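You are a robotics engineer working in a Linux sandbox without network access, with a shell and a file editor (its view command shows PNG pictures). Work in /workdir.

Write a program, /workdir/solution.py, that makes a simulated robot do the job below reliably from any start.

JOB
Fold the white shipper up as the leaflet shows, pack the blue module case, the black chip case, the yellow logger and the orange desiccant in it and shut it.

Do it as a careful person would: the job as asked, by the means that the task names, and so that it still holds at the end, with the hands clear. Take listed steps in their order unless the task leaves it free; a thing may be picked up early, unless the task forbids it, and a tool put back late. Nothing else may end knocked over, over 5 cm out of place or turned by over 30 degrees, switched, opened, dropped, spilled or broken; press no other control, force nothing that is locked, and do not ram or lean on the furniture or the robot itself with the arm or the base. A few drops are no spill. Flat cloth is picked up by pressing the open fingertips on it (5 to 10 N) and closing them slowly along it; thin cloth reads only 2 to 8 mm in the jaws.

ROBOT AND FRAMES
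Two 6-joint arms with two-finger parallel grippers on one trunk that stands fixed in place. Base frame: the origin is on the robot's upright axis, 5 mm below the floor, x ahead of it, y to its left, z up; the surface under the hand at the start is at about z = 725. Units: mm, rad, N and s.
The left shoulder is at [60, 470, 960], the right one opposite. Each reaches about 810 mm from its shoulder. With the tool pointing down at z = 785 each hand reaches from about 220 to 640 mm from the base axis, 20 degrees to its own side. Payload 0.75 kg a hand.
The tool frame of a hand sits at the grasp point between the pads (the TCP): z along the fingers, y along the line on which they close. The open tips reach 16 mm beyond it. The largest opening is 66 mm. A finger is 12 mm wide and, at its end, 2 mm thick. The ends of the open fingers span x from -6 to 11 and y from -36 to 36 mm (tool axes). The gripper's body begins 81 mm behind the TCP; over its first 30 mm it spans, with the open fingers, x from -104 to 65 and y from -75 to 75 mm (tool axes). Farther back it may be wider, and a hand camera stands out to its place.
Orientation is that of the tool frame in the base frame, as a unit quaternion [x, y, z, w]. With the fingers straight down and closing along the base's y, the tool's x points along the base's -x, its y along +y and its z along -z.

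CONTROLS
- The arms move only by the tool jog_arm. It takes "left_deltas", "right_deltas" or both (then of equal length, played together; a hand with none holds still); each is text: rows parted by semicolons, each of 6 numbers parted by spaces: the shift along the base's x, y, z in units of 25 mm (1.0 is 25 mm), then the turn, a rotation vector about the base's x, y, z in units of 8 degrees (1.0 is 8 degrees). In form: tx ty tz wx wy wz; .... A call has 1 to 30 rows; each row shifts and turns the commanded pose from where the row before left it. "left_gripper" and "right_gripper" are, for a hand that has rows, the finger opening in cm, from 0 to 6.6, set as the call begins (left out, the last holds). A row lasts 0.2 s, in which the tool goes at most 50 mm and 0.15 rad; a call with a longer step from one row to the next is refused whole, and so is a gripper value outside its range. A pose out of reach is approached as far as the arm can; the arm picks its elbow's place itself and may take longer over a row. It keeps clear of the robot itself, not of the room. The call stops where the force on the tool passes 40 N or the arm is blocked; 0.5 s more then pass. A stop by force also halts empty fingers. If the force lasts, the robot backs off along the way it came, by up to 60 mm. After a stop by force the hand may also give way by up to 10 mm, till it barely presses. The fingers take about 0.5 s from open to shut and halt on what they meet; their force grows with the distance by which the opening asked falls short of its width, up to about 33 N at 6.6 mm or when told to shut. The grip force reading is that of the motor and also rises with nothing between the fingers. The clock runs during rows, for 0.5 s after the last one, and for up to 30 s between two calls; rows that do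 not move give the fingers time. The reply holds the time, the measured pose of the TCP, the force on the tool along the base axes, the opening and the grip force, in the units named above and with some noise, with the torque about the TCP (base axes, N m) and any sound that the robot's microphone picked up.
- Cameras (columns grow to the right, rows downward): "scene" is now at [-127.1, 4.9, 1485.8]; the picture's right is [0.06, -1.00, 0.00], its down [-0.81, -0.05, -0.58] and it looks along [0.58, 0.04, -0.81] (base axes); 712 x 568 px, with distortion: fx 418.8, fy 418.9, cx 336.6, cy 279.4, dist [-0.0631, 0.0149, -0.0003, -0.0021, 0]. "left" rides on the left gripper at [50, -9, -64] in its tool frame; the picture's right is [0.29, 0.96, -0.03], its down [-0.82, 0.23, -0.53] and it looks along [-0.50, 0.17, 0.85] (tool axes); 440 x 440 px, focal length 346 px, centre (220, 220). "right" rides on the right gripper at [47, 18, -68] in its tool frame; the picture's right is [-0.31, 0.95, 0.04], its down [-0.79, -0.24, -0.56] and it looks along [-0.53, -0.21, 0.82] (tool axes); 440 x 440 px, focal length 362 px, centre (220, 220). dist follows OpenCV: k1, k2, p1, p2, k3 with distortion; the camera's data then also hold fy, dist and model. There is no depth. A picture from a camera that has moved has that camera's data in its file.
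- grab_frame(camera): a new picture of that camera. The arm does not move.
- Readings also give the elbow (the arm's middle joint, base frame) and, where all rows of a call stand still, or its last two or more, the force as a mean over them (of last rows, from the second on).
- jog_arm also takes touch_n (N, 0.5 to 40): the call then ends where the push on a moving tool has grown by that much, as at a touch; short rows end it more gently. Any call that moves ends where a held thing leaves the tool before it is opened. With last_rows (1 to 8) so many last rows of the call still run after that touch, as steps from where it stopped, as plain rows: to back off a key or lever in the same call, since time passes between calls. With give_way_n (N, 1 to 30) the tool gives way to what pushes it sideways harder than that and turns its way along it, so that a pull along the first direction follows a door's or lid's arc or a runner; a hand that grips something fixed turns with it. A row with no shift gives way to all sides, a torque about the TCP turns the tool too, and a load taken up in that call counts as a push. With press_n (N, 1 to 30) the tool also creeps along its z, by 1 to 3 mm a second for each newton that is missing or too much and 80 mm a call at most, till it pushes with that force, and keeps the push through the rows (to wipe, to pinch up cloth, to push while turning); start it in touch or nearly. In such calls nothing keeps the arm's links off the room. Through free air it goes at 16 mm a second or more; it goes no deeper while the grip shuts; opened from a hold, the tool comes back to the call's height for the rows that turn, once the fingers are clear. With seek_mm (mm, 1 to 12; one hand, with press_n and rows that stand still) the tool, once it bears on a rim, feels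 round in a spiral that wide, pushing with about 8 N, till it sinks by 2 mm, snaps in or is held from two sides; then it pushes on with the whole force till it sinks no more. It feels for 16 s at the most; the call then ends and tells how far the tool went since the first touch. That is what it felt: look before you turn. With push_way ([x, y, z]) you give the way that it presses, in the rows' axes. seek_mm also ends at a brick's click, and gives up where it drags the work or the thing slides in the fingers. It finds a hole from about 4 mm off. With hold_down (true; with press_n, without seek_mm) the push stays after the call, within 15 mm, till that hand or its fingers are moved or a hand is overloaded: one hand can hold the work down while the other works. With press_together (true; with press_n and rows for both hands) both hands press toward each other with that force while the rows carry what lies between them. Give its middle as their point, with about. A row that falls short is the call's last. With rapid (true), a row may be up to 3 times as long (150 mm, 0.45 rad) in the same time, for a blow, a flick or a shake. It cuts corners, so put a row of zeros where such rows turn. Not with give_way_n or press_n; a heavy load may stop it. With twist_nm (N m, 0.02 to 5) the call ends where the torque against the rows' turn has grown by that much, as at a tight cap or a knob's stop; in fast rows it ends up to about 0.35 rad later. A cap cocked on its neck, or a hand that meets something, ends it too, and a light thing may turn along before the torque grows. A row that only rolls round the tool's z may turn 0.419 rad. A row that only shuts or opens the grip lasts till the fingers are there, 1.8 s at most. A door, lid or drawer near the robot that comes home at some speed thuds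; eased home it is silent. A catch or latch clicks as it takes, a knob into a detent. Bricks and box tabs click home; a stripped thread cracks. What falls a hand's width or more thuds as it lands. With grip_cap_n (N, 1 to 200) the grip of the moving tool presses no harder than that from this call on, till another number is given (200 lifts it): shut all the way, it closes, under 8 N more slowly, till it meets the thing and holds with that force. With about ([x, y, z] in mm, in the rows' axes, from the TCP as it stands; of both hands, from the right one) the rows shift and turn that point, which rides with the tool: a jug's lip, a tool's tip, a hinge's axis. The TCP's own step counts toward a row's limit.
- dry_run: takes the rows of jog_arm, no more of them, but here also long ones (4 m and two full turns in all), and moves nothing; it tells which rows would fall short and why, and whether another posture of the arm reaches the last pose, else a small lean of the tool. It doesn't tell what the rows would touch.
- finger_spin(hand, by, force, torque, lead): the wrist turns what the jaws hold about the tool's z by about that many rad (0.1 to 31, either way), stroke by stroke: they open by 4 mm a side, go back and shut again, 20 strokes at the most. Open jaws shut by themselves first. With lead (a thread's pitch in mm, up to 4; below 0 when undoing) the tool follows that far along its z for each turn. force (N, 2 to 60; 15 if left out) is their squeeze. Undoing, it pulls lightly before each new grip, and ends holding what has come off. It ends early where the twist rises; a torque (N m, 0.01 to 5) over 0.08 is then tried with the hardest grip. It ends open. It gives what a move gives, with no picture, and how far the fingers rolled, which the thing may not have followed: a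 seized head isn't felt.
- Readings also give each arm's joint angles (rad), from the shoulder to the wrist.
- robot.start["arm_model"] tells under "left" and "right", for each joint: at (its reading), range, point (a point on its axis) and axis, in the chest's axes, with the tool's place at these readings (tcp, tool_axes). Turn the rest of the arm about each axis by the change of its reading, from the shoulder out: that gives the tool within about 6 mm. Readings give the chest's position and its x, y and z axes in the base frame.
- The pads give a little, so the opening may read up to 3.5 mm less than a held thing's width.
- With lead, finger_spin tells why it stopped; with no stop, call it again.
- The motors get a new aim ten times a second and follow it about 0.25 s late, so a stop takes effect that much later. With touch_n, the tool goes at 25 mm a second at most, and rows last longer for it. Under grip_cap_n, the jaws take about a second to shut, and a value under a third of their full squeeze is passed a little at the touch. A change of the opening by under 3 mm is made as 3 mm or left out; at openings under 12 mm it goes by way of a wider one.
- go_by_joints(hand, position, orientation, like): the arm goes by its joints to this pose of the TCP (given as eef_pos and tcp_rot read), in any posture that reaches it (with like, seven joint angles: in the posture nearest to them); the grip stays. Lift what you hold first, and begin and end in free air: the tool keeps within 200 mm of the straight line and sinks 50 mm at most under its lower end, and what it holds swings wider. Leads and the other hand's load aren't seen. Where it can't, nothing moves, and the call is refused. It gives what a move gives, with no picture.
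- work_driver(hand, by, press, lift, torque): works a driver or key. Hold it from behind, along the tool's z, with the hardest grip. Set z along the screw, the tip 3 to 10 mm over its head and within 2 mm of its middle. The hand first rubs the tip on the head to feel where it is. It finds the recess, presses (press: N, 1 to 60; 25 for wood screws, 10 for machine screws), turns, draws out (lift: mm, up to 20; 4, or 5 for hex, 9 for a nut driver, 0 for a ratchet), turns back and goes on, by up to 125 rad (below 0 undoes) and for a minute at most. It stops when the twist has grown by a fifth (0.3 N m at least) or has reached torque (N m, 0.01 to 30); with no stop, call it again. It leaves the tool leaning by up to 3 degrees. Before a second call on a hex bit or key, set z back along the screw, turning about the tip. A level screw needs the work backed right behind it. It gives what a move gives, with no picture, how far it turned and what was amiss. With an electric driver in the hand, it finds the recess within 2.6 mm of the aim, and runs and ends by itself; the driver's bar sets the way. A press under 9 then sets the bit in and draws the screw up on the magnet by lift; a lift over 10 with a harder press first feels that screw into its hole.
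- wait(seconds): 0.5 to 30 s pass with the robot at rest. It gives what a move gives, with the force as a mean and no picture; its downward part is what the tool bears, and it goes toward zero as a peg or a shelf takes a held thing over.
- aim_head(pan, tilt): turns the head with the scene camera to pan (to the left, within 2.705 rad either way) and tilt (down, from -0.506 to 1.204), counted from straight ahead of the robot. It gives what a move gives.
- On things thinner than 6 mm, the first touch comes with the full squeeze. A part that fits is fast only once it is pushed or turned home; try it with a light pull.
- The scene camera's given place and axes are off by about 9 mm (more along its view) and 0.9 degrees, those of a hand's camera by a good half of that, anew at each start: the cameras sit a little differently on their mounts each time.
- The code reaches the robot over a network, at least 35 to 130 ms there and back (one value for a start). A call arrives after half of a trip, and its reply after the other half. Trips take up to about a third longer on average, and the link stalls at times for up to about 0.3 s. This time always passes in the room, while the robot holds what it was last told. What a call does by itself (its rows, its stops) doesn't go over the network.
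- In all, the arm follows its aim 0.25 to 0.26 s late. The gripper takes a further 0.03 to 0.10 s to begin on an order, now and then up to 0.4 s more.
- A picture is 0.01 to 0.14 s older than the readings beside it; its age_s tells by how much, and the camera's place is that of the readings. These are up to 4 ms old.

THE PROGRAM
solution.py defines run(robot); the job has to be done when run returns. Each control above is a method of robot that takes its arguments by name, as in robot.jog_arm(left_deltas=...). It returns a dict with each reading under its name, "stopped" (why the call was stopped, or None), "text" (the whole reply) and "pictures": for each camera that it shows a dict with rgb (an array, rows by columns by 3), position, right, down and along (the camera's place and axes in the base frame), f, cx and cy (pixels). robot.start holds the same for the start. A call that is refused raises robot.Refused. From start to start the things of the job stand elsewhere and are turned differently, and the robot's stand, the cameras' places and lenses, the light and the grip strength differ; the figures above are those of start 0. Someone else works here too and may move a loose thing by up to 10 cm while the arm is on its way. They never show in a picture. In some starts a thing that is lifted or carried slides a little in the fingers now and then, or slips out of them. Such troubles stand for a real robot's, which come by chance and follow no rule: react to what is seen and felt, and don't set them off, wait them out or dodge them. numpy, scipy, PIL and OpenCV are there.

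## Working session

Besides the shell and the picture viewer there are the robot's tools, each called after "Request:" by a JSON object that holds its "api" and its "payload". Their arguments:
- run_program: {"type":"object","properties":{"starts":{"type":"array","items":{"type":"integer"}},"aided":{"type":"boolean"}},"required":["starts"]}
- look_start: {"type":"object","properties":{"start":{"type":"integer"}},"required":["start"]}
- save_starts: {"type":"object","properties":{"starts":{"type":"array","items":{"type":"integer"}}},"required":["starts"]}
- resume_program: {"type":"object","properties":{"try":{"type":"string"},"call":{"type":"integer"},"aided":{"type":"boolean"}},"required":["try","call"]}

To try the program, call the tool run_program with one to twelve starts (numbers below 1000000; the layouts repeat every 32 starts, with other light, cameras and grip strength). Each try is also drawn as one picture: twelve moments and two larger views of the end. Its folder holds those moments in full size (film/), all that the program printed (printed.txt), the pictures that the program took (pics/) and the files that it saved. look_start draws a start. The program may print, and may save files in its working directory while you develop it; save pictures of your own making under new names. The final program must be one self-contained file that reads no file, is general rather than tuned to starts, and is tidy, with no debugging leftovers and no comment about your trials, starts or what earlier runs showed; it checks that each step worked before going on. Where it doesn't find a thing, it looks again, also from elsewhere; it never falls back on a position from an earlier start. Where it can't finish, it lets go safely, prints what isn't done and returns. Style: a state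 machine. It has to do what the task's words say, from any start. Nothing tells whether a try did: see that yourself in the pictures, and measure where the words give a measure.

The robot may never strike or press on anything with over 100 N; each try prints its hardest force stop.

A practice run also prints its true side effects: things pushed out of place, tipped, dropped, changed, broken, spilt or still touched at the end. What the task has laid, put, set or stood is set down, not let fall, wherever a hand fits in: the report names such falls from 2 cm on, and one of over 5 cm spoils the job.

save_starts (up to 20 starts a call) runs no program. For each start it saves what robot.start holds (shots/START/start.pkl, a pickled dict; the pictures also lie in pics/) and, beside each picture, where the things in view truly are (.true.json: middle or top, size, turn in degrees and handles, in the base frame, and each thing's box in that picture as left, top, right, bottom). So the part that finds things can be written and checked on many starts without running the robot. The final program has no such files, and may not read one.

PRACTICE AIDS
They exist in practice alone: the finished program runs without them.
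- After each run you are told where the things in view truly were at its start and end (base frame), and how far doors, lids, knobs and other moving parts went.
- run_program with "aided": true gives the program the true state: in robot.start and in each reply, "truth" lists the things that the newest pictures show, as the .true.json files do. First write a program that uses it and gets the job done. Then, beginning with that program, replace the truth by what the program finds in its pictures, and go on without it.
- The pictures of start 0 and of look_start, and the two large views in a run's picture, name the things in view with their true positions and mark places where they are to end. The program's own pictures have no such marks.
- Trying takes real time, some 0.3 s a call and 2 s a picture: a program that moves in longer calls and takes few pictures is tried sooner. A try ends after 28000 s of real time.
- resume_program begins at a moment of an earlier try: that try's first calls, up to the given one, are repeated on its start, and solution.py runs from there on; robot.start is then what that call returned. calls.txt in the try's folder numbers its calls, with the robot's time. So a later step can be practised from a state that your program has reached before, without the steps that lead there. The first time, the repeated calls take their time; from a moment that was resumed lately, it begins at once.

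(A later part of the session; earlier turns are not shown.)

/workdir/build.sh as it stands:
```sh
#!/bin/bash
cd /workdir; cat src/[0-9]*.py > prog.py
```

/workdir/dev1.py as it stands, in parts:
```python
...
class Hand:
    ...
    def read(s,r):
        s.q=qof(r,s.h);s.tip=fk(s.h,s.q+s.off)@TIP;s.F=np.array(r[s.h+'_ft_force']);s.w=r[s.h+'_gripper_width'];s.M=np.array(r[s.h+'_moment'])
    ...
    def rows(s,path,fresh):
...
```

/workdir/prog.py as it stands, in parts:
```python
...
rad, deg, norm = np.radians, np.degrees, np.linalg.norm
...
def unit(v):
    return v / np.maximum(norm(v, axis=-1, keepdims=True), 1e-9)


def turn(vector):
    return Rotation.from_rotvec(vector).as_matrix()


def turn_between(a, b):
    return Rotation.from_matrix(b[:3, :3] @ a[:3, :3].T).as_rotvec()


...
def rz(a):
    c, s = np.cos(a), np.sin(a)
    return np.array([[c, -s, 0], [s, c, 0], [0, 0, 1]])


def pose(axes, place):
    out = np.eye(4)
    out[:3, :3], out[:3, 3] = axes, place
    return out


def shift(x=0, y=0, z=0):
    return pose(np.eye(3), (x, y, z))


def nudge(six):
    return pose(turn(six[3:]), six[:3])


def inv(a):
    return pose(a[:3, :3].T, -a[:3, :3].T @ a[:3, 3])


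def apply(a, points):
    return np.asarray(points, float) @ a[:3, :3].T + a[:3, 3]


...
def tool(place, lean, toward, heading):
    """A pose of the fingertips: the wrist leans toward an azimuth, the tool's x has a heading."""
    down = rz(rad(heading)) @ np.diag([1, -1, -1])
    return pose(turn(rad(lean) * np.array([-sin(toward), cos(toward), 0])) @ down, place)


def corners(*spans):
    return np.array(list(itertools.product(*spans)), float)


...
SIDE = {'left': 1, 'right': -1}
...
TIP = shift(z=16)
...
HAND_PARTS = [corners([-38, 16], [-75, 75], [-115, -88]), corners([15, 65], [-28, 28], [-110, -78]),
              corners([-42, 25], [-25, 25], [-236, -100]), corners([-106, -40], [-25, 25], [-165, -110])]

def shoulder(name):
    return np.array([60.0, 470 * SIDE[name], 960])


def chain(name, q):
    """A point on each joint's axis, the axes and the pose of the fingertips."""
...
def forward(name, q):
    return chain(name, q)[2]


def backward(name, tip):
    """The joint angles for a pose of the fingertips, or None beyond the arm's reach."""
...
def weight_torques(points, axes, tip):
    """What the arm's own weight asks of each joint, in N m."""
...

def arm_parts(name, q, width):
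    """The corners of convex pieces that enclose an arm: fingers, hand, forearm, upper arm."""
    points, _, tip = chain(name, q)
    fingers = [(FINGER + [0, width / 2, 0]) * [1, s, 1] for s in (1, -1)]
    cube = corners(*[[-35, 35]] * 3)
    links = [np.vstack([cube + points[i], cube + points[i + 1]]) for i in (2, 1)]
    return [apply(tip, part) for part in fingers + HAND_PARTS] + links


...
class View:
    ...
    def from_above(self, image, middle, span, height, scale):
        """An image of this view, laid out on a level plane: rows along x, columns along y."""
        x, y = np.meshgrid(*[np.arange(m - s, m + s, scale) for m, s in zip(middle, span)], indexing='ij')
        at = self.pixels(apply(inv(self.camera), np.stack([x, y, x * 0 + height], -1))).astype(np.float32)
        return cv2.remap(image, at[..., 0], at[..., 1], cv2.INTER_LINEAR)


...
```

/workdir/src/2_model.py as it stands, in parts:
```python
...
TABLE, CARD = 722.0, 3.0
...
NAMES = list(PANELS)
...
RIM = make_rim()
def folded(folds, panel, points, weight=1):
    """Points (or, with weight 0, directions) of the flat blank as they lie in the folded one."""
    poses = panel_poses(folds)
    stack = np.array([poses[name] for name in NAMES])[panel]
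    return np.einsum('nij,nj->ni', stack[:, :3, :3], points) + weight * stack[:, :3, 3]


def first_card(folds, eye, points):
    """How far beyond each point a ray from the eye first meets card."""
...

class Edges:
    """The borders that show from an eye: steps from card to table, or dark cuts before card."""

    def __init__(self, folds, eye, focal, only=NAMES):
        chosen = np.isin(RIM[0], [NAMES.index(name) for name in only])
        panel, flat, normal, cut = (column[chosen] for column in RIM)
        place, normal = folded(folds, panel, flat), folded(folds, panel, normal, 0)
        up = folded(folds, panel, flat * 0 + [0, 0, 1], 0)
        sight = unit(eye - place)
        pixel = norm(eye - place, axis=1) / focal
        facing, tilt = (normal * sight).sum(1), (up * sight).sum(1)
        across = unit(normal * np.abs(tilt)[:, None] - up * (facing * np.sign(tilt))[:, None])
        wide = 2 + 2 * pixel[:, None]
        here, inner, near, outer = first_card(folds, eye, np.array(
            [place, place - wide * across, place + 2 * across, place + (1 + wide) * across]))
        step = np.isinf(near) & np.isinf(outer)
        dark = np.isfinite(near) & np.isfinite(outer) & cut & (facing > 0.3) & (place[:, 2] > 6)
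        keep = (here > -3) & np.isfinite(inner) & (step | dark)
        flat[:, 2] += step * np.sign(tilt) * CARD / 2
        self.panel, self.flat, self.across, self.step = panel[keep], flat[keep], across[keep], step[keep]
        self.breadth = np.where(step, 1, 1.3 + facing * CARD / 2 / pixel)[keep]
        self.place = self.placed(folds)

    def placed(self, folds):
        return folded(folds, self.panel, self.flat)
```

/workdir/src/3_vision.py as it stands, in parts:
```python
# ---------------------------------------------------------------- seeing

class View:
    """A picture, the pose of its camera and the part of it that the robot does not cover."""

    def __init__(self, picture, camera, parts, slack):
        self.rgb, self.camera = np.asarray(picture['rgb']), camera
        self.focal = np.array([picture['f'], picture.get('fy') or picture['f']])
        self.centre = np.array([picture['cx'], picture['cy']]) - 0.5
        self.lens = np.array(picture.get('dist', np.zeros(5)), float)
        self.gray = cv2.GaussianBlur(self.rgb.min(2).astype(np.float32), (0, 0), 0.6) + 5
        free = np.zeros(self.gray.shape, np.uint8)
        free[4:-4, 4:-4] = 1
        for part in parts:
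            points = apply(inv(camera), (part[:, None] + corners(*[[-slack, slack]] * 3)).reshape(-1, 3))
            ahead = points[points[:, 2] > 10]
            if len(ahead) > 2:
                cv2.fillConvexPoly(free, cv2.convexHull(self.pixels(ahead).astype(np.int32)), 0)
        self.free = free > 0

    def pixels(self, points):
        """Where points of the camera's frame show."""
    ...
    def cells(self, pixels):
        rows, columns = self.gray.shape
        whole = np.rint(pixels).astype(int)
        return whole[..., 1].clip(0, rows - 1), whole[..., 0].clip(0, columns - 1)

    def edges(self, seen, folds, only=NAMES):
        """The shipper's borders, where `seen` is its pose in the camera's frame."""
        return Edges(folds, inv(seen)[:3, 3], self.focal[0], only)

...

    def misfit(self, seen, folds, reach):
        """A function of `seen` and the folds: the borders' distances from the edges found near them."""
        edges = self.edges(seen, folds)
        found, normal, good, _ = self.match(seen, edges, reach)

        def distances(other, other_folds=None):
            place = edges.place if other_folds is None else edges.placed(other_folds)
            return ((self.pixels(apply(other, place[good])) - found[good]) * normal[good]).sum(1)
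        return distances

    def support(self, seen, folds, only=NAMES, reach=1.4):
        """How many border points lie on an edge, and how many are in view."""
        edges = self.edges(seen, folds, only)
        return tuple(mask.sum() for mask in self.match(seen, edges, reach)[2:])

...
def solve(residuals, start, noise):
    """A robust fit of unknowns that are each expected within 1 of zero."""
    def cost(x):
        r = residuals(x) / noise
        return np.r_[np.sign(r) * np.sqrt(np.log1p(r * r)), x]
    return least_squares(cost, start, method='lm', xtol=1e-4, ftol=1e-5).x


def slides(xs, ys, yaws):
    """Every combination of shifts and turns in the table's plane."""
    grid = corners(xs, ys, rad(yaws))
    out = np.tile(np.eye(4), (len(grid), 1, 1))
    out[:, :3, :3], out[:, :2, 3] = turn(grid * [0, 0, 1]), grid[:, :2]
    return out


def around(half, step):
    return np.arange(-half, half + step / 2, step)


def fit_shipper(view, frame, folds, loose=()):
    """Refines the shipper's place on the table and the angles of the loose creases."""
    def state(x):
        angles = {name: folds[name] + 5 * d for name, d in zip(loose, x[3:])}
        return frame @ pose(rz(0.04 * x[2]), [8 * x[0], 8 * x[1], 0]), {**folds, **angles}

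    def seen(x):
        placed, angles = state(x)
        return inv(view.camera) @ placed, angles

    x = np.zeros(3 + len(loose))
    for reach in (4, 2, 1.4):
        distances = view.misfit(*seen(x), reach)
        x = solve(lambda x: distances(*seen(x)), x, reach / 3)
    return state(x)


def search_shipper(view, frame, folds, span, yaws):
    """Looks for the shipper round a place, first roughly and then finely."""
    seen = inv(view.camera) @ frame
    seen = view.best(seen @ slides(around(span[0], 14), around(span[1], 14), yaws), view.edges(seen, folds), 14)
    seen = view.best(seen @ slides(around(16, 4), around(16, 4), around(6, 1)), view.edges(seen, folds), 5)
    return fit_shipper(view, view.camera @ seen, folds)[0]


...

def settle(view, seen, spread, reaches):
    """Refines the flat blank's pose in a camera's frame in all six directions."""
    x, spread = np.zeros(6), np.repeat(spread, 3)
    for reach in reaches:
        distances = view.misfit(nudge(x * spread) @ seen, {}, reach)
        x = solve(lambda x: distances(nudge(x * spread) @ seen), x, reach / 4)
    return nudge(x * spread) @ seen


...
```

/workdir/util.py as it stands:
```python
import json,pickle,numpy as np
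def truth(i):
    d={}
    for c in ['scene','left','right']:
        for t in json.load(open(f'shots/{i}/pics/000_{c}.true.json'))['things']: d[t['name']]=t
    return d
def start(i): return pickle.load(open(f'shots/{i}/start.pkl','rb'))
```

```bash
cd /workdir && python3 - <<'E'
s=open('src/2_model.py').read()
i=s.index('class Edges')
s=s[:i]+'''Edges = namedtuple('Edges', 'place across step breadth panel flat', defaults=(None, None))


def shipper_edges(folds, eye, focal, only):
    """The borders that show from an eye: steps from card to table, or dark cuts before card."""
    chosen = np.isin(RIM[0], [NAMES.index(name) for name in only])
    panel, flat, normal, cut = (column[chosen] for column in RIM)
    place, normal = folded(folds, panel, flat), folded(folds, panel, normal, 0)
    up = folded(folds, panel, flat * 0 + [0, 0, 1], 0)
    sight = unit(eye - place)
    pixel = norm(eye - place, axis=1) / focal
    facing, tilt = (normal * sight).sum(1), (up * sight).sum(1)
    across = unit(normal * np.abs(tilt)[:, None] - up * (facing * np.sign(tilt))[:, None])
    wide = 2 + 2 * pixel[:, None]
    here, inner, near, outer = first_card(folds, eye, np.array(
        [place, place - wide * across, place + 2 * across, place + (1 + wide) * across]))
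    step = np.isinf(near) & np.isinf(outer)
    dark = np.isfinite(near) & np.isfinite(outer) & cut & (facing > 0.3) & (place[:, 2] > 6)
    keep = (here > -3) & np.isfinite(inner) & (step | dark)
    flat[:, 2] += step * np.sign(tilt) * CARD / 2
    breadth = np.where(step, 1, 1.3 + facing * CARD / 2 / pixel)
    return Edges(*(column[keep] for column in (folded(folds, panel, flat), across, step, breadth, panel, flat)))


def finger_edges(eye):
    """The outline of the open fingertips as the hand's own camera sees it."""
    borders = np.array([[(14, 45.3, -25), (9.05, 34, 0)], [(9.05, 33, 0), (-1, 33, 0)],
                        [(-1, 33, 0), (-7.7, 34.7, -20)]])
    place, across = [], []
    for s in (1, -1):
        for a, b in borders * [1, s, 1]:
            place.append(np.linspace(a, b, 8)[1:-1])
            across.append(s * unit(np.cross(place[-1] - eye, b - a)))
    return Edges(np.vstack(place), np.vstack(across), np.ones(36, bool), np.ones(36))

'''
open('src/2_model.py','w').write(s)
s=open('src/3_vision.py').read()
s=s.replace("return Edges(folds, inv","return shipper_edges(folds, inv")
s=s.replace('''    def misfit(self, seen, folds, reach):
        """A function of `seen` and the folds: the borders' distances from the edges found near them."""
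        edges = self.edges(seen, folds)
''','''    def misfit(self, seen, edges, reach):
        """A function of `seen` and the folds: the borders' distances from the edges found near them."""
''')
s=s.replace('''        def distances(other, other_folds=None):
            place = edges.place if other_folds is None else edges.placed(other_folds)
''','''        def distances(other, folds=None):
            place = edges.place if folds is None else folded(folds, edges.panel, edges.flat)
''')
s=s.replace("view.misfit(*seen(x), reach)","view.misfit(seen(x)[0], view.edges(*seen(x)), reach)")
i=s.index('def settle')
s=s[:i]+'''def settle(view, seen, edges, spread, reaches):
    """Refines the pose of an outline in a camera's frame in all six directions."""
    x = np.zeros(6)
    for reach in reaches:
        distances = view.misfit(nudge(x * spread) @ seen, edges, reach)
        x = solve(lambda x: distances(nudge(x * spread) @ seen), x, reach / 4)
    return nudge(x * spread) @ seen


def settle_scene(view, frame):
    seen = inv(view.camera) @ frame
    return settle(view, seen, view.edges(seen, {}), HEAD_SPREAD, (5, 3, 2))


def find_blank(view):
    """The flat blank's frame, from a picture of the whole table, or None."""
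    first = search_shipper(view, shift(410, 0, TABLE), {}, (170, 280), np.arange(0, 360, 6))
    second = search_shipper(view, first @ pose(rz(np.pi), [0, 146, 0]), {}, (28, 56), around(6, 6))
    found, shown = np.transpose([view.support(settle_scene(view, frame), {}) for frame in (first, second)])
    best = found.argmax()
    if found[best] < max(100, 0.6 * shown[best]):
        return None
    frame = (first, second)[best]
    return frame @ np.diag([np.sign(frame[0, 0]), 1, 1, 1])


def find_camera(view, frame):
    """The pose of a hand's camera, from the flat blank's outline in its picture, or None."""
    seen = inv(view.camera) @ frame
    edges = view.edges(seen, {})
    grid = corners(around(0.21, 0.015), around(0.21, 0.015), around(0.18, 0.03))
    turns = np.tile(np.eye(4), (len(grid), 1, 1))
    turns[:, :3, :3] = turn(grid)
    seen = settle(view, view.best(turns @ seen, edges, 7), edges, np.repeat([20, 0.06], 3), (14, 8, 4, 2))
    found, shown = view.support(seen, {})
    return frame @ inv(seen) if found > max(50, 0.6 * shown) else None


def find_fingers(picture, mount):
    """A function of the hand camera's mount: how far the fingers' outline is from where it shows."""
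    view, edges = View(picture, mount, [], 0), finger_edges(mount[:3, 3])
    seen = view.best(slides(around(15, 1), around(15, 1), [0]) @ inv(mount), edges, 1.5)
    return view.misfit(settle(view, seen, edges, MOUNT_SPREAD, (12, 6, 3)), edges, 2)


Sight = namedtuple('Sight', 'name q view camera')
Errors = namedtuple('Errors', 'joints mounts head frame')


def calibrate(scene, sights, mounts, fingers, frame):
    """The errors of joints and cameras, and the blank's frame, that best explain all the pictures.

    Also gives the share of the pictures that agree with them.
    """
    spread = np.r_[[0.05] * 12, MOUNT_SPREAD, MOUNT_SPREAD, HEAD_SPREAD, 30, 30, 10, 0.03]

    def errors(x):
        joints, seats, head, blank = np.split(x * spread, [12, 24, 30])
        return Errors(dict(zip(SIDE, joints.reshape(2, 6))), dict(zip(SIDE, map(nudge, seats.reshape(2, 6)))),
                      nudge(head), frame @ pose(rz(blank[3]), blank[:3]))

    def seen(x):
        e = errors(x)
        cameras = [forward(s.name, s.q + e.joints[s.name]) @ mounts[s.name] @ e.mounts[s.name] for s in sights]
        return ([inv(camera) @ e.frame for camera in cameras + [scene.camera @ e.head]]
                + [inv(mounts[name] @ e.mounts[name]) for name in SIDE])

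    def gaps(x):
        steps = [a @ inv(b) for a, b in zip(seen(x), alone)]
        return np.concatenate([np.r_[step[:3, 3] / 3, turn_between(np.eye(3), step) / 0.01] for step in steps])

    views = [s.view for s in sights] + [scene]
    alone = [inv(s.camera) @ frame for s in sights] + [settle_scene(scene, frame)]
    x = least_squares(lambda x: np.r_[gaps(x), x], 0 * spread, loss='soft_l1', ftol=1e-3).x
    for reach in (8, 4, 2):
        misfits = [view.misfit(s, view.edges(s, {}), reach) for view, s in zip(views, seen(x))]
        misfits += [fingers[name] for name in SIDE]
        x = solve(lambda x: np.concatenate([f(s) for f, s in zip(misfits, seen(x))]), x, reach / 3)
    supports = [view.support(s, {}, reach=2.5) for view, s in zip(views, seen(x))]
    return errors(x), np.mean([found > 0.6 * shown for found, shown in supports])

'''
s=s.replace('''# ---------------------------------------------------------------- seeing
''','''# ---------------------------------------------------------------- seeing

HEAD_SPREAD = np.array([6, 6, 9, 0.016, 0.016, 0.016])
MOUNT_SPREAD = 0.55 * HEAD_SPREAD

''')
open('src/3_vision.py','w').write(s)
E
./build.sh; cat > t3.py <<'E'
from prog import *
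import util,time,pickle
np.set_printoptions(precision=2,suppress=True,linewidth=170)
camT=lambda p:pose(Rotation.from_matrix(np.c_[p['right'],p['down'],p['along']]).as_matrix(),p['position'])
qof=lambda r,h:np.delete(r[h+'_joint angles'],2)
Tof=lambda r,h:pose(Rotation.from_quat(r[h+'_tcp_rot']).as_matrix(),r[h+'_eef_pos'])@TIP
OFF7={'left':rad([-2.62,-0.31,-0.28,6.76,1.01,0.04]),'right':rad([-0.06,-0.08,0.1,0.21,-0.91,-3.04])}
B7=pose(rz(rad(10.7)),[443,-56,715.5]);print(finger_edges(np.array([50,0,-80])).across[[2,8,14,26]])
L=[l for l in pickle.load(open('runs/005_start7/log.pkl','rb')) if l['kind']=='pic' and not l['tag']]
l=L[0];sc=View(l['pic'],camT(l['pic']),sum([arm_parts(h,qof(l['r'],h),66) for h in SIDE],[]),15);B=find_blank(sc)
S=[];M={};Fi={}
for h in SIDE:
    V=[l for l in L if l['cam']==h];M[h]=inv(Tof(V[0]['r'],h))@camT(V[0]['pic'])
    Fi[h]=find_fingers({**V[0]['pic'],'rgb':np.mean([l['pic']['rgb'] for l in V],0)},M[h])
    for l in V:
        q=backward(h,camT(l['pic'])@inv(M[h]));v=View(l['pic'],camT(l['pic']),arm_parts(h,q,66)[:2],3);S.append(Sight(h,q,v,find_camera(v,B)))
for sub in (S,S[::2],S[1::2],S[::3]):
    e,k=calibrate(sc,sub,M,Fi,B);o=[]
    for h in SIDE:
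        T=tool([0,0,10],40,90*SIDE[h],90*SIDE[h]);q=backward(h,B7@T)-OFF7[h];o.append((inv(e.frame)@forward(h,q+e.joints[h]))[:3,3]-T[:3,3]);d=Fi[h](inv(M[h]@e.mounts[h]));o+=[len(d),np.abs(d).mean().round(2)]
    print(len(sub),k,e.frame[:3,3],*o,deg(e.joints['left']),deg(e.joints['right']))
E
python3 t3.py
```

```text
[[ 0.89  0.32  0.32]
 [ 0.   -0.92  0.38]
 [-0.45 -0.89  0.08]
 [ 0.    0.92  0.38]]
28 1.0 [445.05 -54.83 717.35] [ 0.09  0.62 -2.17] 2 48.91 [-2.81  0.66 -2.67] 2 55.83 [-2.86 -0.3  -0.26  6.73  1.03 -0.07] [ 0.08  0.14 -0.16  0.14 -0.78 -3.36]
14 1.0 [446.03 -55.51 717.48] [-0.77  1.07 -1.76] 2 50.53 [-2.92  0.39 -2.48] 2 56.62 [-2.81 -0.35 -0.26  6.6   0.93 -0.14] [-0.05  0.06 -0.1   0.13 -0.82 -3.3 ]
14 1.0 [444.86 -54.1  717.87] [ 0.69  0.21 -1.29] 2 47.59 [-2.59  0.36 -2.  ] 2 56.46 [-2.95 -0.48 -0.15  6.77  1.13 -0.19] [ 0.1   0.02 -0.15  0.21 -0.74 -3.37]
10 1.0 [446.77 -54.89 717.48] [-0.3   1.07 -1.88] 2 48.05 [-3.39  0.6  -2.69] 2 52.73 [-2.95 -0.29 -0.34  6.69  1.    0.01] [-0.02  0.21 -0.33  0.13 -0.73 -3.56]
```

```bash
cd /workdir && sed -i 's/np.cross(place\[-1\] - eye, b - a)/np.cross(b - a, place[-1] - eye)/' src/2_model.py && ./build.sh && python3 t3.py | tail -4
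```

```text
28 1.0 [445.04 -55.12 716.99] [-0.09  0.79 -1.9 ] 35 0.16 [-2.82  0.81 -2.38] 34 2.5 [-2.83 -0.29 -0.26  6.71  1.01 -0.62] [ 0.07  0.13 -0.15  0.12 -0.77 -2.6 ]
14 1.0 [445.43 -55.45 717.06] [-0.52  1.03 -1.7 ] 35 0.15 [-3.1   0.86 -1.79] 34 0.16 [-2.79 -0.34 -0.21  6.66  0.91 -0.56] [ 0.04  0.01 -0.06  0.07 -0.78 -3.11]
14 1.0 [444.52 -55.03 716.81] [ 0.24  0.76 -0.97] 35 0.15 [-2.51  1.23 -1.18] 34 0.14 [-2.84 -0.42 -0.13  6.75  1.04 -0.74] [ 0.12  0.04 -0.15  0.13 -0.69 -3.17]
10 1.0 [446.   -54.82 716.57] [-0.24  0.99 -1.92] 35 0.14 [-3.41  0.48 -0.85] 34 0.1 [-2.9  -0.22 -0.3   6.7   0.97 -0.64] [ 0.03 -0.01 -0.1   0.12 -0.76 -3.19]
```

```bash
cd /workdir && python3 - <<'E'
s=open('src/3_vision.py').read()
s=s.replace('''        steps = [a @ inv(b) for a, b in zip(seen(x), alone)]
        return np.concatenate([np.r_[step[:3, 3] / 3, turn_between(np.eye(3), step) / 0.01] for step in steps])
''','''        poses = seen(x)
        steps = [a @ inv(b) for a, b in zip(poses, alone)]
        return np.concatenate([np.r_[step[:3, 3] / 3, turn_between(np.eye(3), step) / 0.01] for step in steps]
                              + [fingers[name](s) for name, s in zip(SIDE, poses[-2:])])
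''')
open('src/3_vision.py','w').write(s)
E
./build.sh; sed '/^for sub in/,$d' t3.py > t5.py; cat >> t5.py <<'E'
import inspect,prog
for name,sg in (('none',[0]*13),('flex',[0,.003,.003,.02,.02,.02]+[0]*7),('len',[0]*6+[2]*3+[0]*4),('base',[0]*9+[3,3,3,0]),('all',[0,.003,.003,.02,.02,.02]+[2]*3+[3]*3+[0])):
    def fwd(h,q,y):
        y=y[:13] if h=='left' else y[13:]
        q=q+y[:6]*weight_torques(*chain(h,q)) if y[1] else q
        P,A,T=chain(h,q);return shift(*(y[6]*unit(P[2]-P[1])+y[7]*unit(P[3]-P[2])+y[8]*T[:3,2]+y[9:12]))@T
    src=inspect.getsource(prog.calibrate).replace("30, 30, 10, 0.03]","30, 30, 10, 0.03,sg,sg]").replace("forward(s.name, s.q + e.joints[s.name])","fwd(s.name, s.q + e.joints[s.name],(x*spread)[34:])")
    src=src.replace("    supports =","    r=np.concatenate([f(s) for f, s in zip(misfits, seen(x))]);return errors(x),(x*spread)[34:],np.abs(r).mean()\n    supports =")
    exec(src);e,y,r=calibrate(sc,S,M,Fi,B);o=[]
    for h in SIDE:
        T=tool([0,0,10],40,90*SIDE[h],90*SIDE[h]);q=backward(h,B7@T)-OFF7[h];o.append((inv(e.frame)@fwd(h,q+e.joints[h],y))[:3,3]-T[:3,3])
    y=y.reshape(2,13)*np.r_[[1e3]*6,[1]*7]
    print(name,r.round(3),e.frame[:3,3],*o,*y[:,np.array(sg)>0].round(1))
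E
python3 t5.py | tail -5
```

```text
none 0.269 [445.04 -55.12 716.98] [-0.08  0.79 -1.9 ] [-2.82  0.82 -2.38] [] []
flex 0.214 [441.86 -53.28 718.25] [ 0.25  0.48 -1.61] [-2.18  0.89 -1.95] [ 1.4 -0.6  2.7  3.6  3.3] [ 0.   0.1  1.4 -3.8 16.1]
len 0.21 [442.11 -54.43 718.19] [-0.61  2.66 -0.42] [-2.69 -1.39  0.17] [-1.8 -2.1 -2. ] [-1.7 -0.9 -2.8]
base 0.226 [442.99 -54.75 717.39] [-0.08  1.07 -1.81] [-2.55 -0.46 -0.54] [-0.1  2.6 -0.4] [-0.6 -1.3  1.6]
all 0.168 [442.1  -53.75 718.77] [-0.71  3.2  -1.37] [-2.93 -1.17  0.02] [ 0.4 -2.2 -6.3 -0.9 16.2 -1.3 -2.5 -3.1  0.   1.  -2. ] [-0.3 -0.1  0.5 -0.5 -7.1 -1.3 -0.9 -1.6 -0.6  0.3  2.9]
```

```bash
cd /workdir
cat > t6.py <<'E'
from prog import *
import util
camT=lambda p:pose(Rotation.from_matrix(np.c_[p['right'],p['down'],p['along']]).as_matrix(),p['position'])
N=['blue module case','black chip case','yellow logger','orange desiccant'];rows=[];o=[]
for i in range(32):
    r=util.start(i);p=r['pictures']['scene'];t=util.truth(i);v=View(p,camT(p),[],0)
    rows.append(np.hstack([v.from_above(v.rgb,t[n]['centre'][:2],(80,80),t[n]['centre'][2],2)[::-1,::-1] if n in t else np.zeros((80,80,3),np.uint8) for n in N]))
    o.append(str(i)+':'+' '.join('%d,%d'%tuple(t[n]['centre'][:2]) if n in t else '-' for n in N))
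cv2.imwrite('v/a.png',np.hstack([np.vstack(rows[k:k+8]) for k in range(0,32,8)])[...,::-1]);print('; '.join(o))
E
python3 t6.py
```

```text
0:428,-376 675,209 284,-324 325,382; 1:543,409 328,369 348,-454 423,-309; 2:436,469 424,-349 515,-306 308,514; 3:330,-387 306,377 416,246 553,-306; 4:607,-408 489,293 392,414 303,-411; 5:337,446 534,261 494,-440 401,-312; 6:392,-317 481,-437 481,470 434,357; 7:545,-388 335,446 459,-474 458,402; 8:435,-424 504,343 257,-328 567,418; 9:406,456 479,-405 465,383 338,-381; 10:531,472 321,-405 259,-496 506,309; 11:369,-369 465,437 344,-275 373,487; 12:404,-423 314,-321 530,392 366,418; 13:607,329 533,-327 341,376 339,-272; 14:550,-419 404,-373 511,321 378,335; 15:353,-425 371,-296 465,302 393,429; 16:600,-348 382,-385 469,516 279,425; 17:681,-298 409,381 619,363 530,-361; 18:283,-306 374,347 580,-325 272,447; 19:503,401 357,-420 524,-431 459,273; 20:649,293 427,-299 415,-417 564,474; 21:327,-444 612,337 388,456 427,-358; 22:434,-275 538,377 424,-370 252,133; 23:339,432 504,344 429,-240 511,-370; 24:638,-345 341,336 447,322 490,-316; 25:657,345 405,405 496,-498 348,-404; 26:603,-467 376,-478 337,382 469,352; 27:477,390 350,388 456,-342 302,-281; 28:408,-509 249,-550 555,170 337,196; 29:474,364 536,-277 450,-350 280,401; 30:462,389 319,477 528,-296 396,-344; 31:675,-244 318,312 567,-301 606,277
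```

View /workdir/v/a.png

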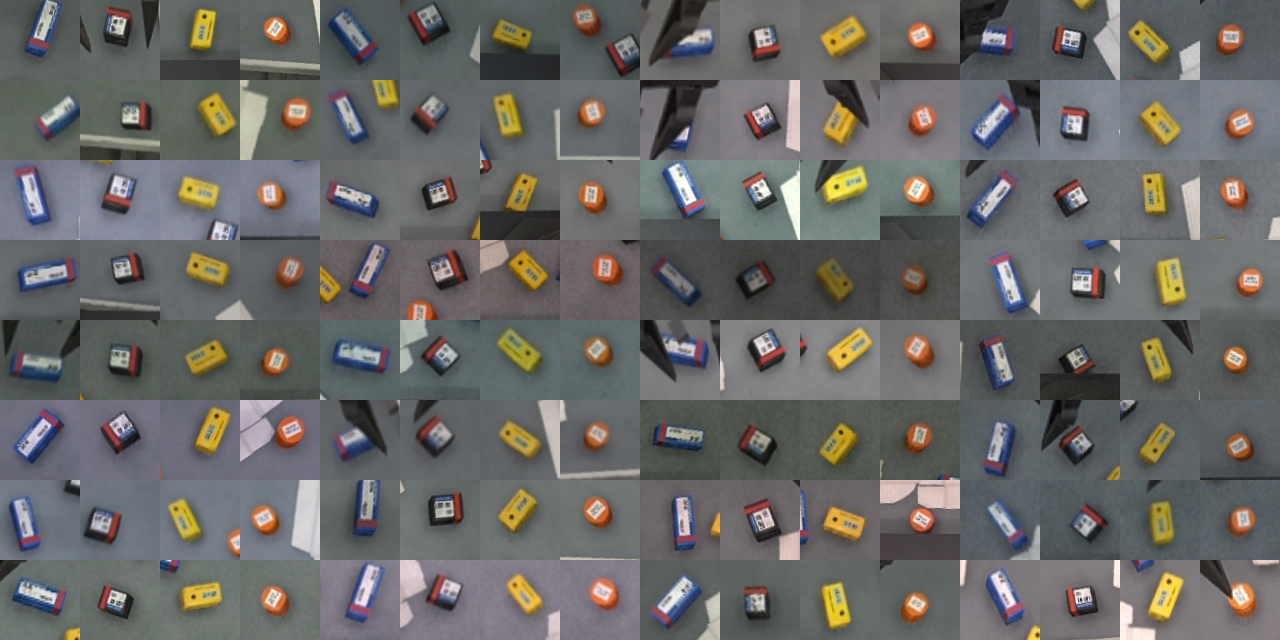

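```bash
cd /workdir && cat >> src/3_vision.py <<'E'

ITEMS = {'blue module case': (100, 38), 'black chip case': (58, 48),
         'yellow logger': (77, 41), 'orange desiccant': (48, 48)}
BLUE, BLACK, YELLOW, ORANGE = ITEMS
ITEM_HEIGHT = 17.5
Item = namedtuple('Item', 'name place yaw size')


def colour_masks(image):
    """Which pixels have each item's colour, and which the red of the cases' bands."""
    hue, saturation, value = np.moveaxis(cv2.cvtColor(image.astype(np.float32), cv2.COLOR_RGB2HSV), -1, 0)
    vivid = (saturation > 0.4) & (value > 0.55)
    return {BLUE: vivid & (hue > 195) & (hue < 265), BLACK: ~vivid & (value < 0.62),
            YELLOW: vivid & (hue > 37) & (hue < 70), ORANGE: vivid & (hue > 11) & (hue < 35)
            }, vivid & ((hue > 265) | (hue < 11))


def find_item(view, name, floor, middle, span, scale):
    """The item on a level floor within a window of the base frame, or None."""
    top = floor + ITEM_HEIGHT
    image = view.from_above(cv2.GaussianBlur(view.rgb, (0, 0), 0.6), middle, span, top, scale)
    free = view.from_above(view.free.astype(np.uint8), middle, span, top, scale) > 0
    if free.mean() < 0.05:
        return None
    masks, red = colour_masks(image / np.maximum(np.median(image[free], 0), 1))
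    mask = (masks[name] | red & (name in (BLUE, BLACK))) & free
    closed = cv2.morphologyEx(mask.astype(np.uint8), cv2.MORPH_CLOSE, np.ones((5, 5), np.uint8))
    count, labels, stats, _ = cv2.connectedComponentsWithStats(closed)
    eye, best, least = view.camera[:3, 3], None, 0.4
    for label in np.flatnonzero(stats[1:, cv2.CC_STAT_AREA] * scale ** 2 > 500) + 1:
        blob = labels == label
        if (blob & masks[name]).sum() < 0.25 * blob.sum() or name == BLACK and red[blob].sum() * scale ** 2 < 60:
            continue
        above = cv2.convexHull((np.argwhere(blob) * scale + middle - span).astype(np.float32))
        below = (eye[:2] + (above - eye[:2]) * (eye[2] - floor) / (eye[2] - top)).astype(np.float32)
        area, footprint = cv2.intersectConvexConvex(above, below)
        if area > 300:
            place, size, yaw = cv2.minAreaRect(footprint)
            size, yaw = np.sort(size)[::-1] + scale, yaw + 90 * (size[0] < size[1])
            misfit = np.abs(np.log(size / ITEMS[name])).max()
            if misfit < least:
                best, least = Item(name, np.r_[place, floor], yaw, size), misfit
    return best

E
python3 - <<'E'
s=open('/workdir/src/1_kin.py').read()
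s=s.replace('''

def shoulder(name):''','''
PLATFORM = [corners([120, 200], [y, y + 150], [795, 835]) for y in range(-600, 600, 150)]


def shoulder(name):''').replace("-110])]\n\nPLATFORM","-110])]\nPLATFORM")
s=s.replace('''def arm_parts(name, q, width):''','''def arm_parts(name, q, width, slack=0):''').replace('''    return [apply(tip, part) for part in fingers + HAND_PARTS] + links
''','''    return [(part[:, None] + cube * slack / 35).reshape(-1, 3)
            for part in [apply(tip, part) for part in fingers + HAND_PARTS] + links]
''')
open('/workdir/src/1_kin.py','w').write(s)
s=open('/workdir/src/3_vision.py').read()
s=s.replace("parts, slack):","parts=()):").replace("apply(inv(camera), (part[:, None] + corners(*[[-slack, slack]] * 3)).reshape(-1, 3))","apply(inv(camera), part)").replace("View(picture, mount, [], 0)","View(picture, mount)")
open('/workdir/src/3_vision.py','w').write(s)
E
./build.sh; cat > tu.py <<'E'
from prog import *
import util,time,pickle
np.set_printoptions(precision=1,suppress=True,linewidth=170)
camT=lambda p:pose(Rotation.from_matrix(np.c_[p['right'],p['down'],p['along']]).as_matrix(),p['position'])
qof=lambda r,h:np.delete(r[h+'_joint angles'],2)
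Tof=lambda r,h:pose(Rotation.from_quat(r[h+'_tcp_rot']).as_matrix(),r[h+'_eef_pos'])@TIP
E
cat > t6.py <<'E'
from tu import *
bad=[];E={n:[] for n in ITEMS};H={n:[] for n in ITEMS}
for i in range(32):
    r=util.start(i);p=r['pictures']['scene'];t=util.truth(i);parts=sum([arm_parts(h,qof(r,h),66,10) for h in SIDE],PLATFORM)
    v=View(p,camT(p),parts);w=t['white shipper'];z=w['centre'][2]-1.5;B=pose(rz(rad(w['yaw'])),[*w['centre'][:2],z]);F=find_blank(v)
    B=B@np.diag([np.sign(B[0,0]),1,1,1]);v=View(p,B@inv(settle_scene(v,F)),parts)
    for n in ITEMS:
        it=find_item(v,n,z,(480,0),(290,700),2);c=t[n]['centre']
        if it is None or norm(it.place[:2]-c[:2])>15: bad.append(v.from_above(np.where(v.free[...,None],v.rgb,v.rgb//2+[0,60,0]).astype(np.uint8),c[:2],(80,80),z+17,1));print(i,n[:5],it and it.place[:2]-c[:2],end='; ')
        else: E[n].append(np.r_[it.place[:2]-c[:2],(it.yaw-t[n]['yaw']+90)%180-90,it.size-t[n]['size'][:2]])
        for h in SIDE:
            p=r['pictures'][h];u=View(p,camT(p),arm_parts(h,qof(r,h),66,5)[:2]);px=u.pixels(apply(inv(u.camera),np.array(c)+corners([-50,50],[-50,50],[0])))
            if u.free[u.cells(px)].all():
                it=find_item(u,n,z,c[:2],(120,120),.6)
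                if it is None: print('hand',i,n[:5],end='; ');bad.append(u.from_above(u.rgb,c[:2],(80,80),z+17,1))
                else: H[n].append(it.size-t[n]['size'][:2])
print()
for n in ITEMS: print(n,len(E[n]),np.mean(E[n],0),np.std(E[n],0),np.abs(E[n]).max(0),'hand',*H[n][:6])
bad+=[bad[0]*0]*(-len(bad)%8);cv2.imwrite('v/a.png',np.vstack([np.hstack(bad[k:k+8]) for k in range(0,len(bad),8)])[...,::-1])
E
python3 t6.py
```

```text
0 black None; 2 blue  [-15.6 -18. ]; 4 blue  [-15.1   5.4]; 10 yello None; 11 black [ -9.8 -15.3]; 13 blue  None; 16 blue  None; 17 blue  None; 17 yello None; 18 blue  None; 18 black None; 19 blue  [-16.  -4.]; 20 blue  None; 22 orang None; 24 blue  None; 25 blue  None; 26 blue  None; 28 black None; 29 black None; 30 blue  [ -2.9 -19.6]; 31 orang None; 
blue module case 20 [-2.7 -0.6 -1.7 -4.8 -2.5] [2.3 2.9 6.  3.9 2.6] [ 6.9  8.1 17.7 14.  10.2] hand [0.8 0.7] [2.9 0.4] [-0.1 -0.7] [-4.2  0.3] [-1.4 -1.8]
black chip case 27 [-3.2 -0.   5.3  0.4 -0. ] [ 3.5  3.6 22.1  4.9  3.4] [11.4 10.4 88.  12.2  8.5] hand [2.3 3.9] [-1.8  4.4] [1.8 2.1]
yellow logger 30 [ 0.3 -1.   1.8  0.5  0.9] [3.3 2.1 6.3 2.8 3.1] [11.4 11.4 29.   8.2  8.8] hand
orange desiccant 30 [  1.5  -0.2 -15.6   0.9  -0.8] [ 1.9  1.4 53.5  1.5  2.8] [ 5.   2.9 86.   3.9 13.3] hand [0.1 0.1] [0.5 0.3] [0.5 0.1]
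```

View /workdir/v/a.png

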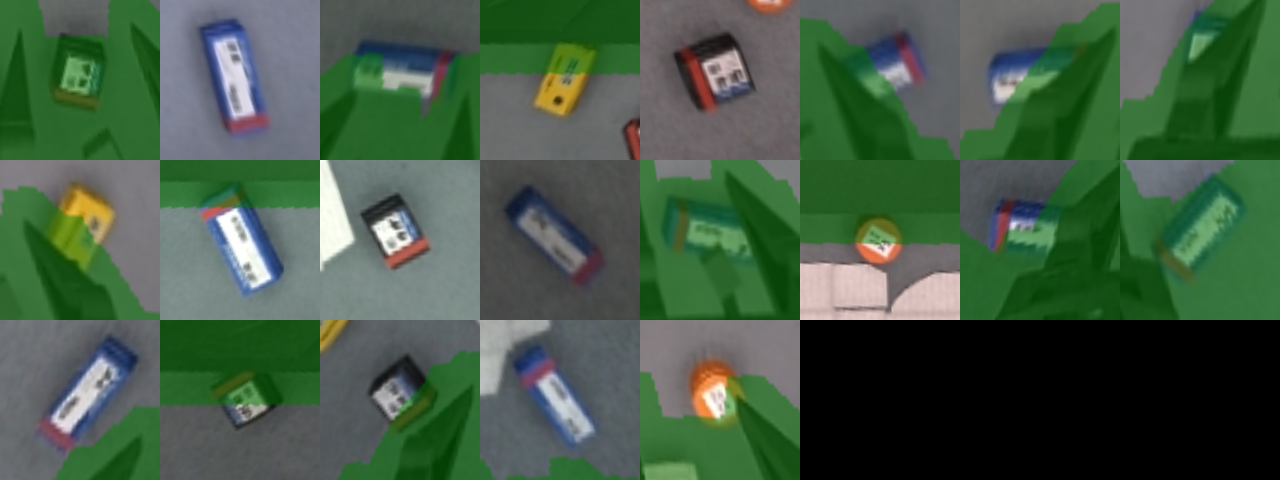

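```bash
cd /workdir && python3 - <<'E'
s=open('/workdir/src/1_kin.py').read()
s=s.replace("corners([120, 200], [y, y + 150], [795, 835])","corners([120, 176], [y, y + 150], [795, 835])")
open('/workdir/src/1_kin.py','w').write(s)
s=open('/workdir/src/3_vision.py').read()
i=s.index('def colour_masks')
s=s[:i]+'''def colour_masks(image, name):
    """Which pixels have the item's colour, the red of the cases' bands and the white of the labels."""
    hue, saturation, value = np.moveaxis(cv2.cvtColor(image.astype(np.float32), cv2.COLOR_RGB2HSV), -1, 0)
    vivid = (saturation > 0.36) & (value > 0.55)
    own = {BLUE: vivid & (hue > 195) & (hue < 265), BLACK: ~vivid & (value < 0.65),
           YELLOW: vivid & (hue > 37) & (hue < 70), ORANGE: vivid & (hue > 11) & (hue < 35)}[name]
    return own, vivid & ((hue > 265) | (hue < 11)) & (name in (BLUE, BLACK)), ~vivid & (value > 1.25)


def grown(mask, by):
    return cv2.dilate(mask.astype(np.uint8), np.ones((2 * by + 1,) * 2, np.uint8))


def find_item(view, name, floor, middle, span, scale):
    """The item on a level floor within a window of the base frame, or None."""
    top = floor + ITEM_HEIGHT
    image = view.from_above(cv2.GaussianBlur(view.rgb, (0, 0), 0.5), middle, span, top, scale)
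    free = view.from_above(view.free.astype(np.uint8), middle, span, top, scale) > 0
    if free.mean() < 0.05:
        return None
    own, red, white = colour_masks(image / np.maximum(np.median(image[free], 0), 1), name)
    mask = (own | red) & free
    _, labels, stats, _ = cv2.connectedComponentsWithStats(grown(mask | white & grown(mask, 4), 1))
    eye, best, least = view.camera[:3, 3], None, 0.4
    for label in np.flatnonzero(stats[1:, cv2.CC_STAT_AREA] * scale ** 2 > 800) + 1:
        blob = mask & (labels == label)
        if own[blob].mean() < 0.25 or name == BLACK and red[blob].sum() * scale ** 2 < 60:
            continue
        above = cv2.convexHull((np.argwhere(blob) * scale + middle - span).astype(np.float32))
        below = (eye[:2] + (above - eye[:2]) * (eye[2] - floor) / (eye[2] - top)).astype(np.float32)
        area, footprint = cv2.intersectConvexConvex(above, below)
        if area > 300:
            place, size, yaw = cv2.minAreaRect(footprint)
            size, yaw = np.sort(size)[::-1] + scale, yaw + 90 * (size[0] < size[1])
            misfit = np.abs(np.log(size / ITEMS[name])).max()
            if misfit < least:
                best, least = Item(name, np.r_[place, floor], yaw, size), misfit
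    return best

'''
open('/workdir/src/3_vision.py','w').write(s)
E
./build.sh; sed -i 's/if it is None or norm(it.place\[:2\]-c\[:2\])>15:/if not v.from_above(v.free.astype(np.uint8),c[:2],(25,25),z+17,2).mean()>.8: continue\n        if it is None or norm(it.place[:2]-c[:2])>15:/' t6.py; python3 t6.py
```

```text
30 blue  [  3.9 -15.2]; 
blue module case 24 [-1.7 -1.  -1.8 -3.1 -0.8] [2.6 3.3 6.1 3.2 2. ] [ 6.5 10.7 19.   7.7  7. ] hand [1.3 1.2] [3.5 1.1] [-3.7  0.5] [-0.8 -1.3]
black chip case 30 [-2.2 -0.9  3.4  1.8  1.5] [ 3.1  2.4 13.5  3.9  2.5] [10.2 10.4 59.  13.1  6. ] hand [-1.4  5.5] [3.5 3.4]
yellow logger 30 [ 0.1 -0.5  0.2  1.7  2.3] [2.1 0.9 0.9 2.2 2.1] [4.4 1.9 2.  6.5 7.2] hand
orange desiccant 31 [ 1.4 -0.  -2.   1.9  0.8] [ 2.1  1.3 54.4  1.4  1.5] [ 5.   2.4 86.   5.9  4.2] hand [0.7 0.7] [0.8 0.7]
```

```bash
cd /workdir && cat runs/*/out.txt | grep '!!' | sed 's/[0-9.]\+/N/g' | sort | uniq -c | sort -rn | cut -c1-420 | head -14; python3 -c "
import pickle
L=pickle.load(open('runs/005_start7/log.pkl','rb'));print([l for l in L[0]['r']['text'].split('\n') if not l.startswith(('left_','right_'))]);print([k for k in L[0]['r'] if not k.startswith(('left','right'))])"; cat geo.py | head -50; cat runs/037*/solution.py | head -20
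```

```text
     11   !! None ['stops so far: N, the hardest at N N']
      7   !! None ['left hand out of reach, approached as far as the arm can: row N (row N: joint N at its end (N is at the shoulder); short by N mm and N rad)']
      6   !! stopped in row N (left hand): the force on the tool passed its limit at N N (the readings are from after the stop); the commanded pose is now the measured one []
      3   !! stopped in row N (right hand): the force on the tool passed its limit at N N (the readings are from after the stop); the commanded pose is now the measured one []
      3   !! None ["left hand out of reach, approached as far as the arm can: row N (row N: the arm can't take that pose from this posture; short by N mm and N rad)"]
      1   !! stopped in row N (right hand): the held thing left the tool; the commanded pose is now the measured one []
      1   !! stopped in row N (left hand): the held thing left the tool; the commanded pose is now the measured one []
      1   !! stopped in row N (left hand): the force on the tool passed its limit at N N (the readings are from after the stop); the commanded pose is now the measured one ['stops so far: N, the hardest at N N', 'stopped in row N (left hand): the force on the tool passed its limit at N N (the readings are from after the stop); the commanded pose is now the measured one']
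      1   !! None ['heard: click, click']
      1   !! None ["left hand out of reach, approached as far as the arm can: row N (row N: the arm would meet the robot's body; short by N mm and N rad)"]
      1   !! None ["left hand out of reach, approached as far as the arm can: row N (row N: the arm can't take that pose from this posture; short by N mm and N rad)", 'stops so far: N, the hardest at N N']
['clock: 3.0', "left joints allow a turn about the tool's z of: [2.793, -3.142]", "right joints allow a turn about the tool's z of: [3.142, -2.793]", 'chest position: [-0.1, 0.2, 960.2]', 'chest axes: [[1.0, 0.0, 0.0], [0.0, 1.0, 0.0], [0.0, 0.0, 1.0]]', 'head pan, tilt: [-0.026, 0.913]']
['stopped', 'text', 'clock', 'chest position', 'chest axes', 'head pan, tilt', 'pictures']
from dev1 import lean,TIP,sh,line,poly
from kin import *
from scipy.spatial import ConvexHull
import itertools
def box(x,y,z): return np.array(list(itertools.product(x,y,z)),float)
class Cx:
    def __init__(s,V,ds=8):
        s.V=V=np.asarray(V,float);H=ConvexHull(V);s.E=np.unique(H.equations.round(4),axis=0);P=[V]
        for a,b in {tuple(sorted(e)) for t in H.simplices for e in itertools.combinations(t,2)}:
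            n=int(np.linalg.norm(V[a]-V[b])/ds)
            if n: P.append(np.linspace(V[a],V[b],n+2)[1:-1])
        s.P=np.vstack(P);s.c=V.mean(0);s.r=np.linalg.norm(V-s.c,axis=1).max()
def dist(a,Ta,b,Tb,cap=40):
    if np.linalg.norm(app(Ta,a.c)-app(Tb,b.c))-a.r-b.r>cap: return cap
    M=inv(Tb)@Ta
    return min(cap,(app(M,a.P)@b.E[:,:3].T+b.E[:,3]).max(1).min(),(app(inv(M),b.P)@a.E[:,:3].T+a.E[:,3]).max(1).min())
FV=np.vstack([box([-5,5],[0,2],[0]),box([-26,17],[4,23],[-51]),box([-32,23],[5,25],[-66]),box([-25,16],[6,26],[-90])])
FING=[Cx(FV,5),Cx(FV*[1,-1,1],5)]
BODY=dict(rail=Cx(box([-38,16],[-75,75],[-115,-88]),15),cam=Cx(box([15,65],[-28,28],[-110,-78]),15),motor=Cx(box([-42,25],[-25,25],[-236,-100]),20),d405=Cx(box([-106,-40],[-25,25],[-165,-110]),15))
FORE=Cx(box([-25,25],[-35,35],[0,300]),30)
def parts(h,T,w):
    out={'f+':(FING[0],T@pose(np.eye(3),[0,w/2,0])),'f-':(FING[1],T@pose(np.eye(3),[0,-w/2,0]))}
    out.update({k:(v,T) for k,v in BODY.items()})
    q=ik(h,T@inv(TIP))
    if q is not None:
        P,A,_=chain(h,q);out['fore']=(FORE,pose(frame(P[3]-P[2],np.cross(A[4],P[3]-P[2])),P[2]))
    return out,q
def reach(h,T):
    q=ik(h,T@inv(TIP));Dd=np.linalg.norm(app(T,[0,0,-215.7])-SHOULDER[h])
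    if q is None: return dict(far=595-Dd)
    return dict(far=595-Dd,lim=min(200*(HI-q-[0,.03,0,.15,.1,.15]).min(),200*(q-LO-[0,0,0,.15,0,.15]).min()),sing=100*(q[4]-.15))
def plate(pts): return Cx([[x,y,z] for x,y in pts for z in (0,3)],10)
def sym(p): return p+[(-x,y) for x,y in p[::-1]]
PAN={'base':(None,None,None,plate(sym([(101.5,-86.6),(101.5,86.5)]))),
 'fw':('base',[0,-86.6],[-1,0],plate(sym([(103,-135.6),(103,-86.6)]))),'wt':('fw',[0,-135.6],[-1,0],plate(sym([(99,-142.5),(99,-135.6)]))),
 'iw':('wt',[0,-142.5],[-1,0],plate(sym([(96,-190.2),(99,-142.5)]))),'bw':('base',[0,86.5],[1,0],plate(sym([(101,86.5),(101,135.7)]))),
 'l':('bw',[0,135.7],[1,0],plate(sym([(97,135.7),(97,298.5)]))),'lf':('l',[0,298.5],[1,0],plate(sym([(92,298.5),(80.7,338.9)])))}
for s,n in ((1,'r'),(-1,'l')):
    m=lambda p:plate([(s*x,y) for x,y in p])
    PAN[n+'s']=('base',[s*101.5,0],[0,-s],m([(101.5,-83.2),(150.4,-83.2),(150.4,83.2),(101.5,83.2)]))
    PAN[n+'fe']=(n+'s',[0,-83.2],[-1,0],m([(104.7,-83.2),(104.7,-143.7),(138.7,-143.7),(148.5,-124),(148.5,-83.2)]))
    PAN[n+'be']=(n+'s',[0,83.2],[1,0],m([(104.7,83.2),(104.7,138.7),(138.5,138.7),(148.5,119),(148.5,83.2)]))
    PAN[n+'lw']=('l',[s*97,0],[0,-s],m([(97,141),(108,144),(120,155),(138,186),(138,275.4),(97,291.8)]))
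def panels(ang):
    T={'base':np.eye(4)}
    for n,(par,p,a,_) in PAN.items():
        if par: R=rv(D(ang.get(n,0))*np.r_[a,0.]);p=np.r_[p,1.5];T[n]=T[par]@pose(R,p-R@p)
    return T
PLAT=Cx(box([-100,200],[-600,600],[795,835]),25);LEAF=Cx([[625,y,720] for y in(-350,350)]+[[820,y,z] for y in (-350,350) for z in (720,990)],40)
def clear(h,T,w,B,ang=None,other=None,skip=()):
import sys; sys.path.insert(0,'/workdir')
from dev2 import *
def main(g):
    h='left';away(g,'right')
    f=Flap(g.B,[0,298.5],90,.01,180)
    pinch(g,h,f,L=40.4);locate(g)
    for sx in (1,-1): pinch(g,h,Flap(g.B,[sx*97,235],90-90*sx,-5,90),L=41);locate(g)
    g.go(left=at(g,h,[0,280,80],30))
    g.go(right=at(g,'right',[0,0,110]));hold(g,'right',0,162);g.mark('lp')
    for sx,n in ((1,'right lid wing'),(-1,'left lid wing')):
        push(g,h,Flap(g.B,[sx*97,235],90-90*sx,30,90),ang(g,n),160,r=32,L=41);g.pic('scene')
    g.mark('wings')
    g.go(left=f.at(50,90,0))
    push(g,h,f,ang(g,'lid flap'),165,r=32,L=40.4);g.pic('scene');g.mark('flap')
def run(robot): guard(main,robot,'036_start7/tray')
```

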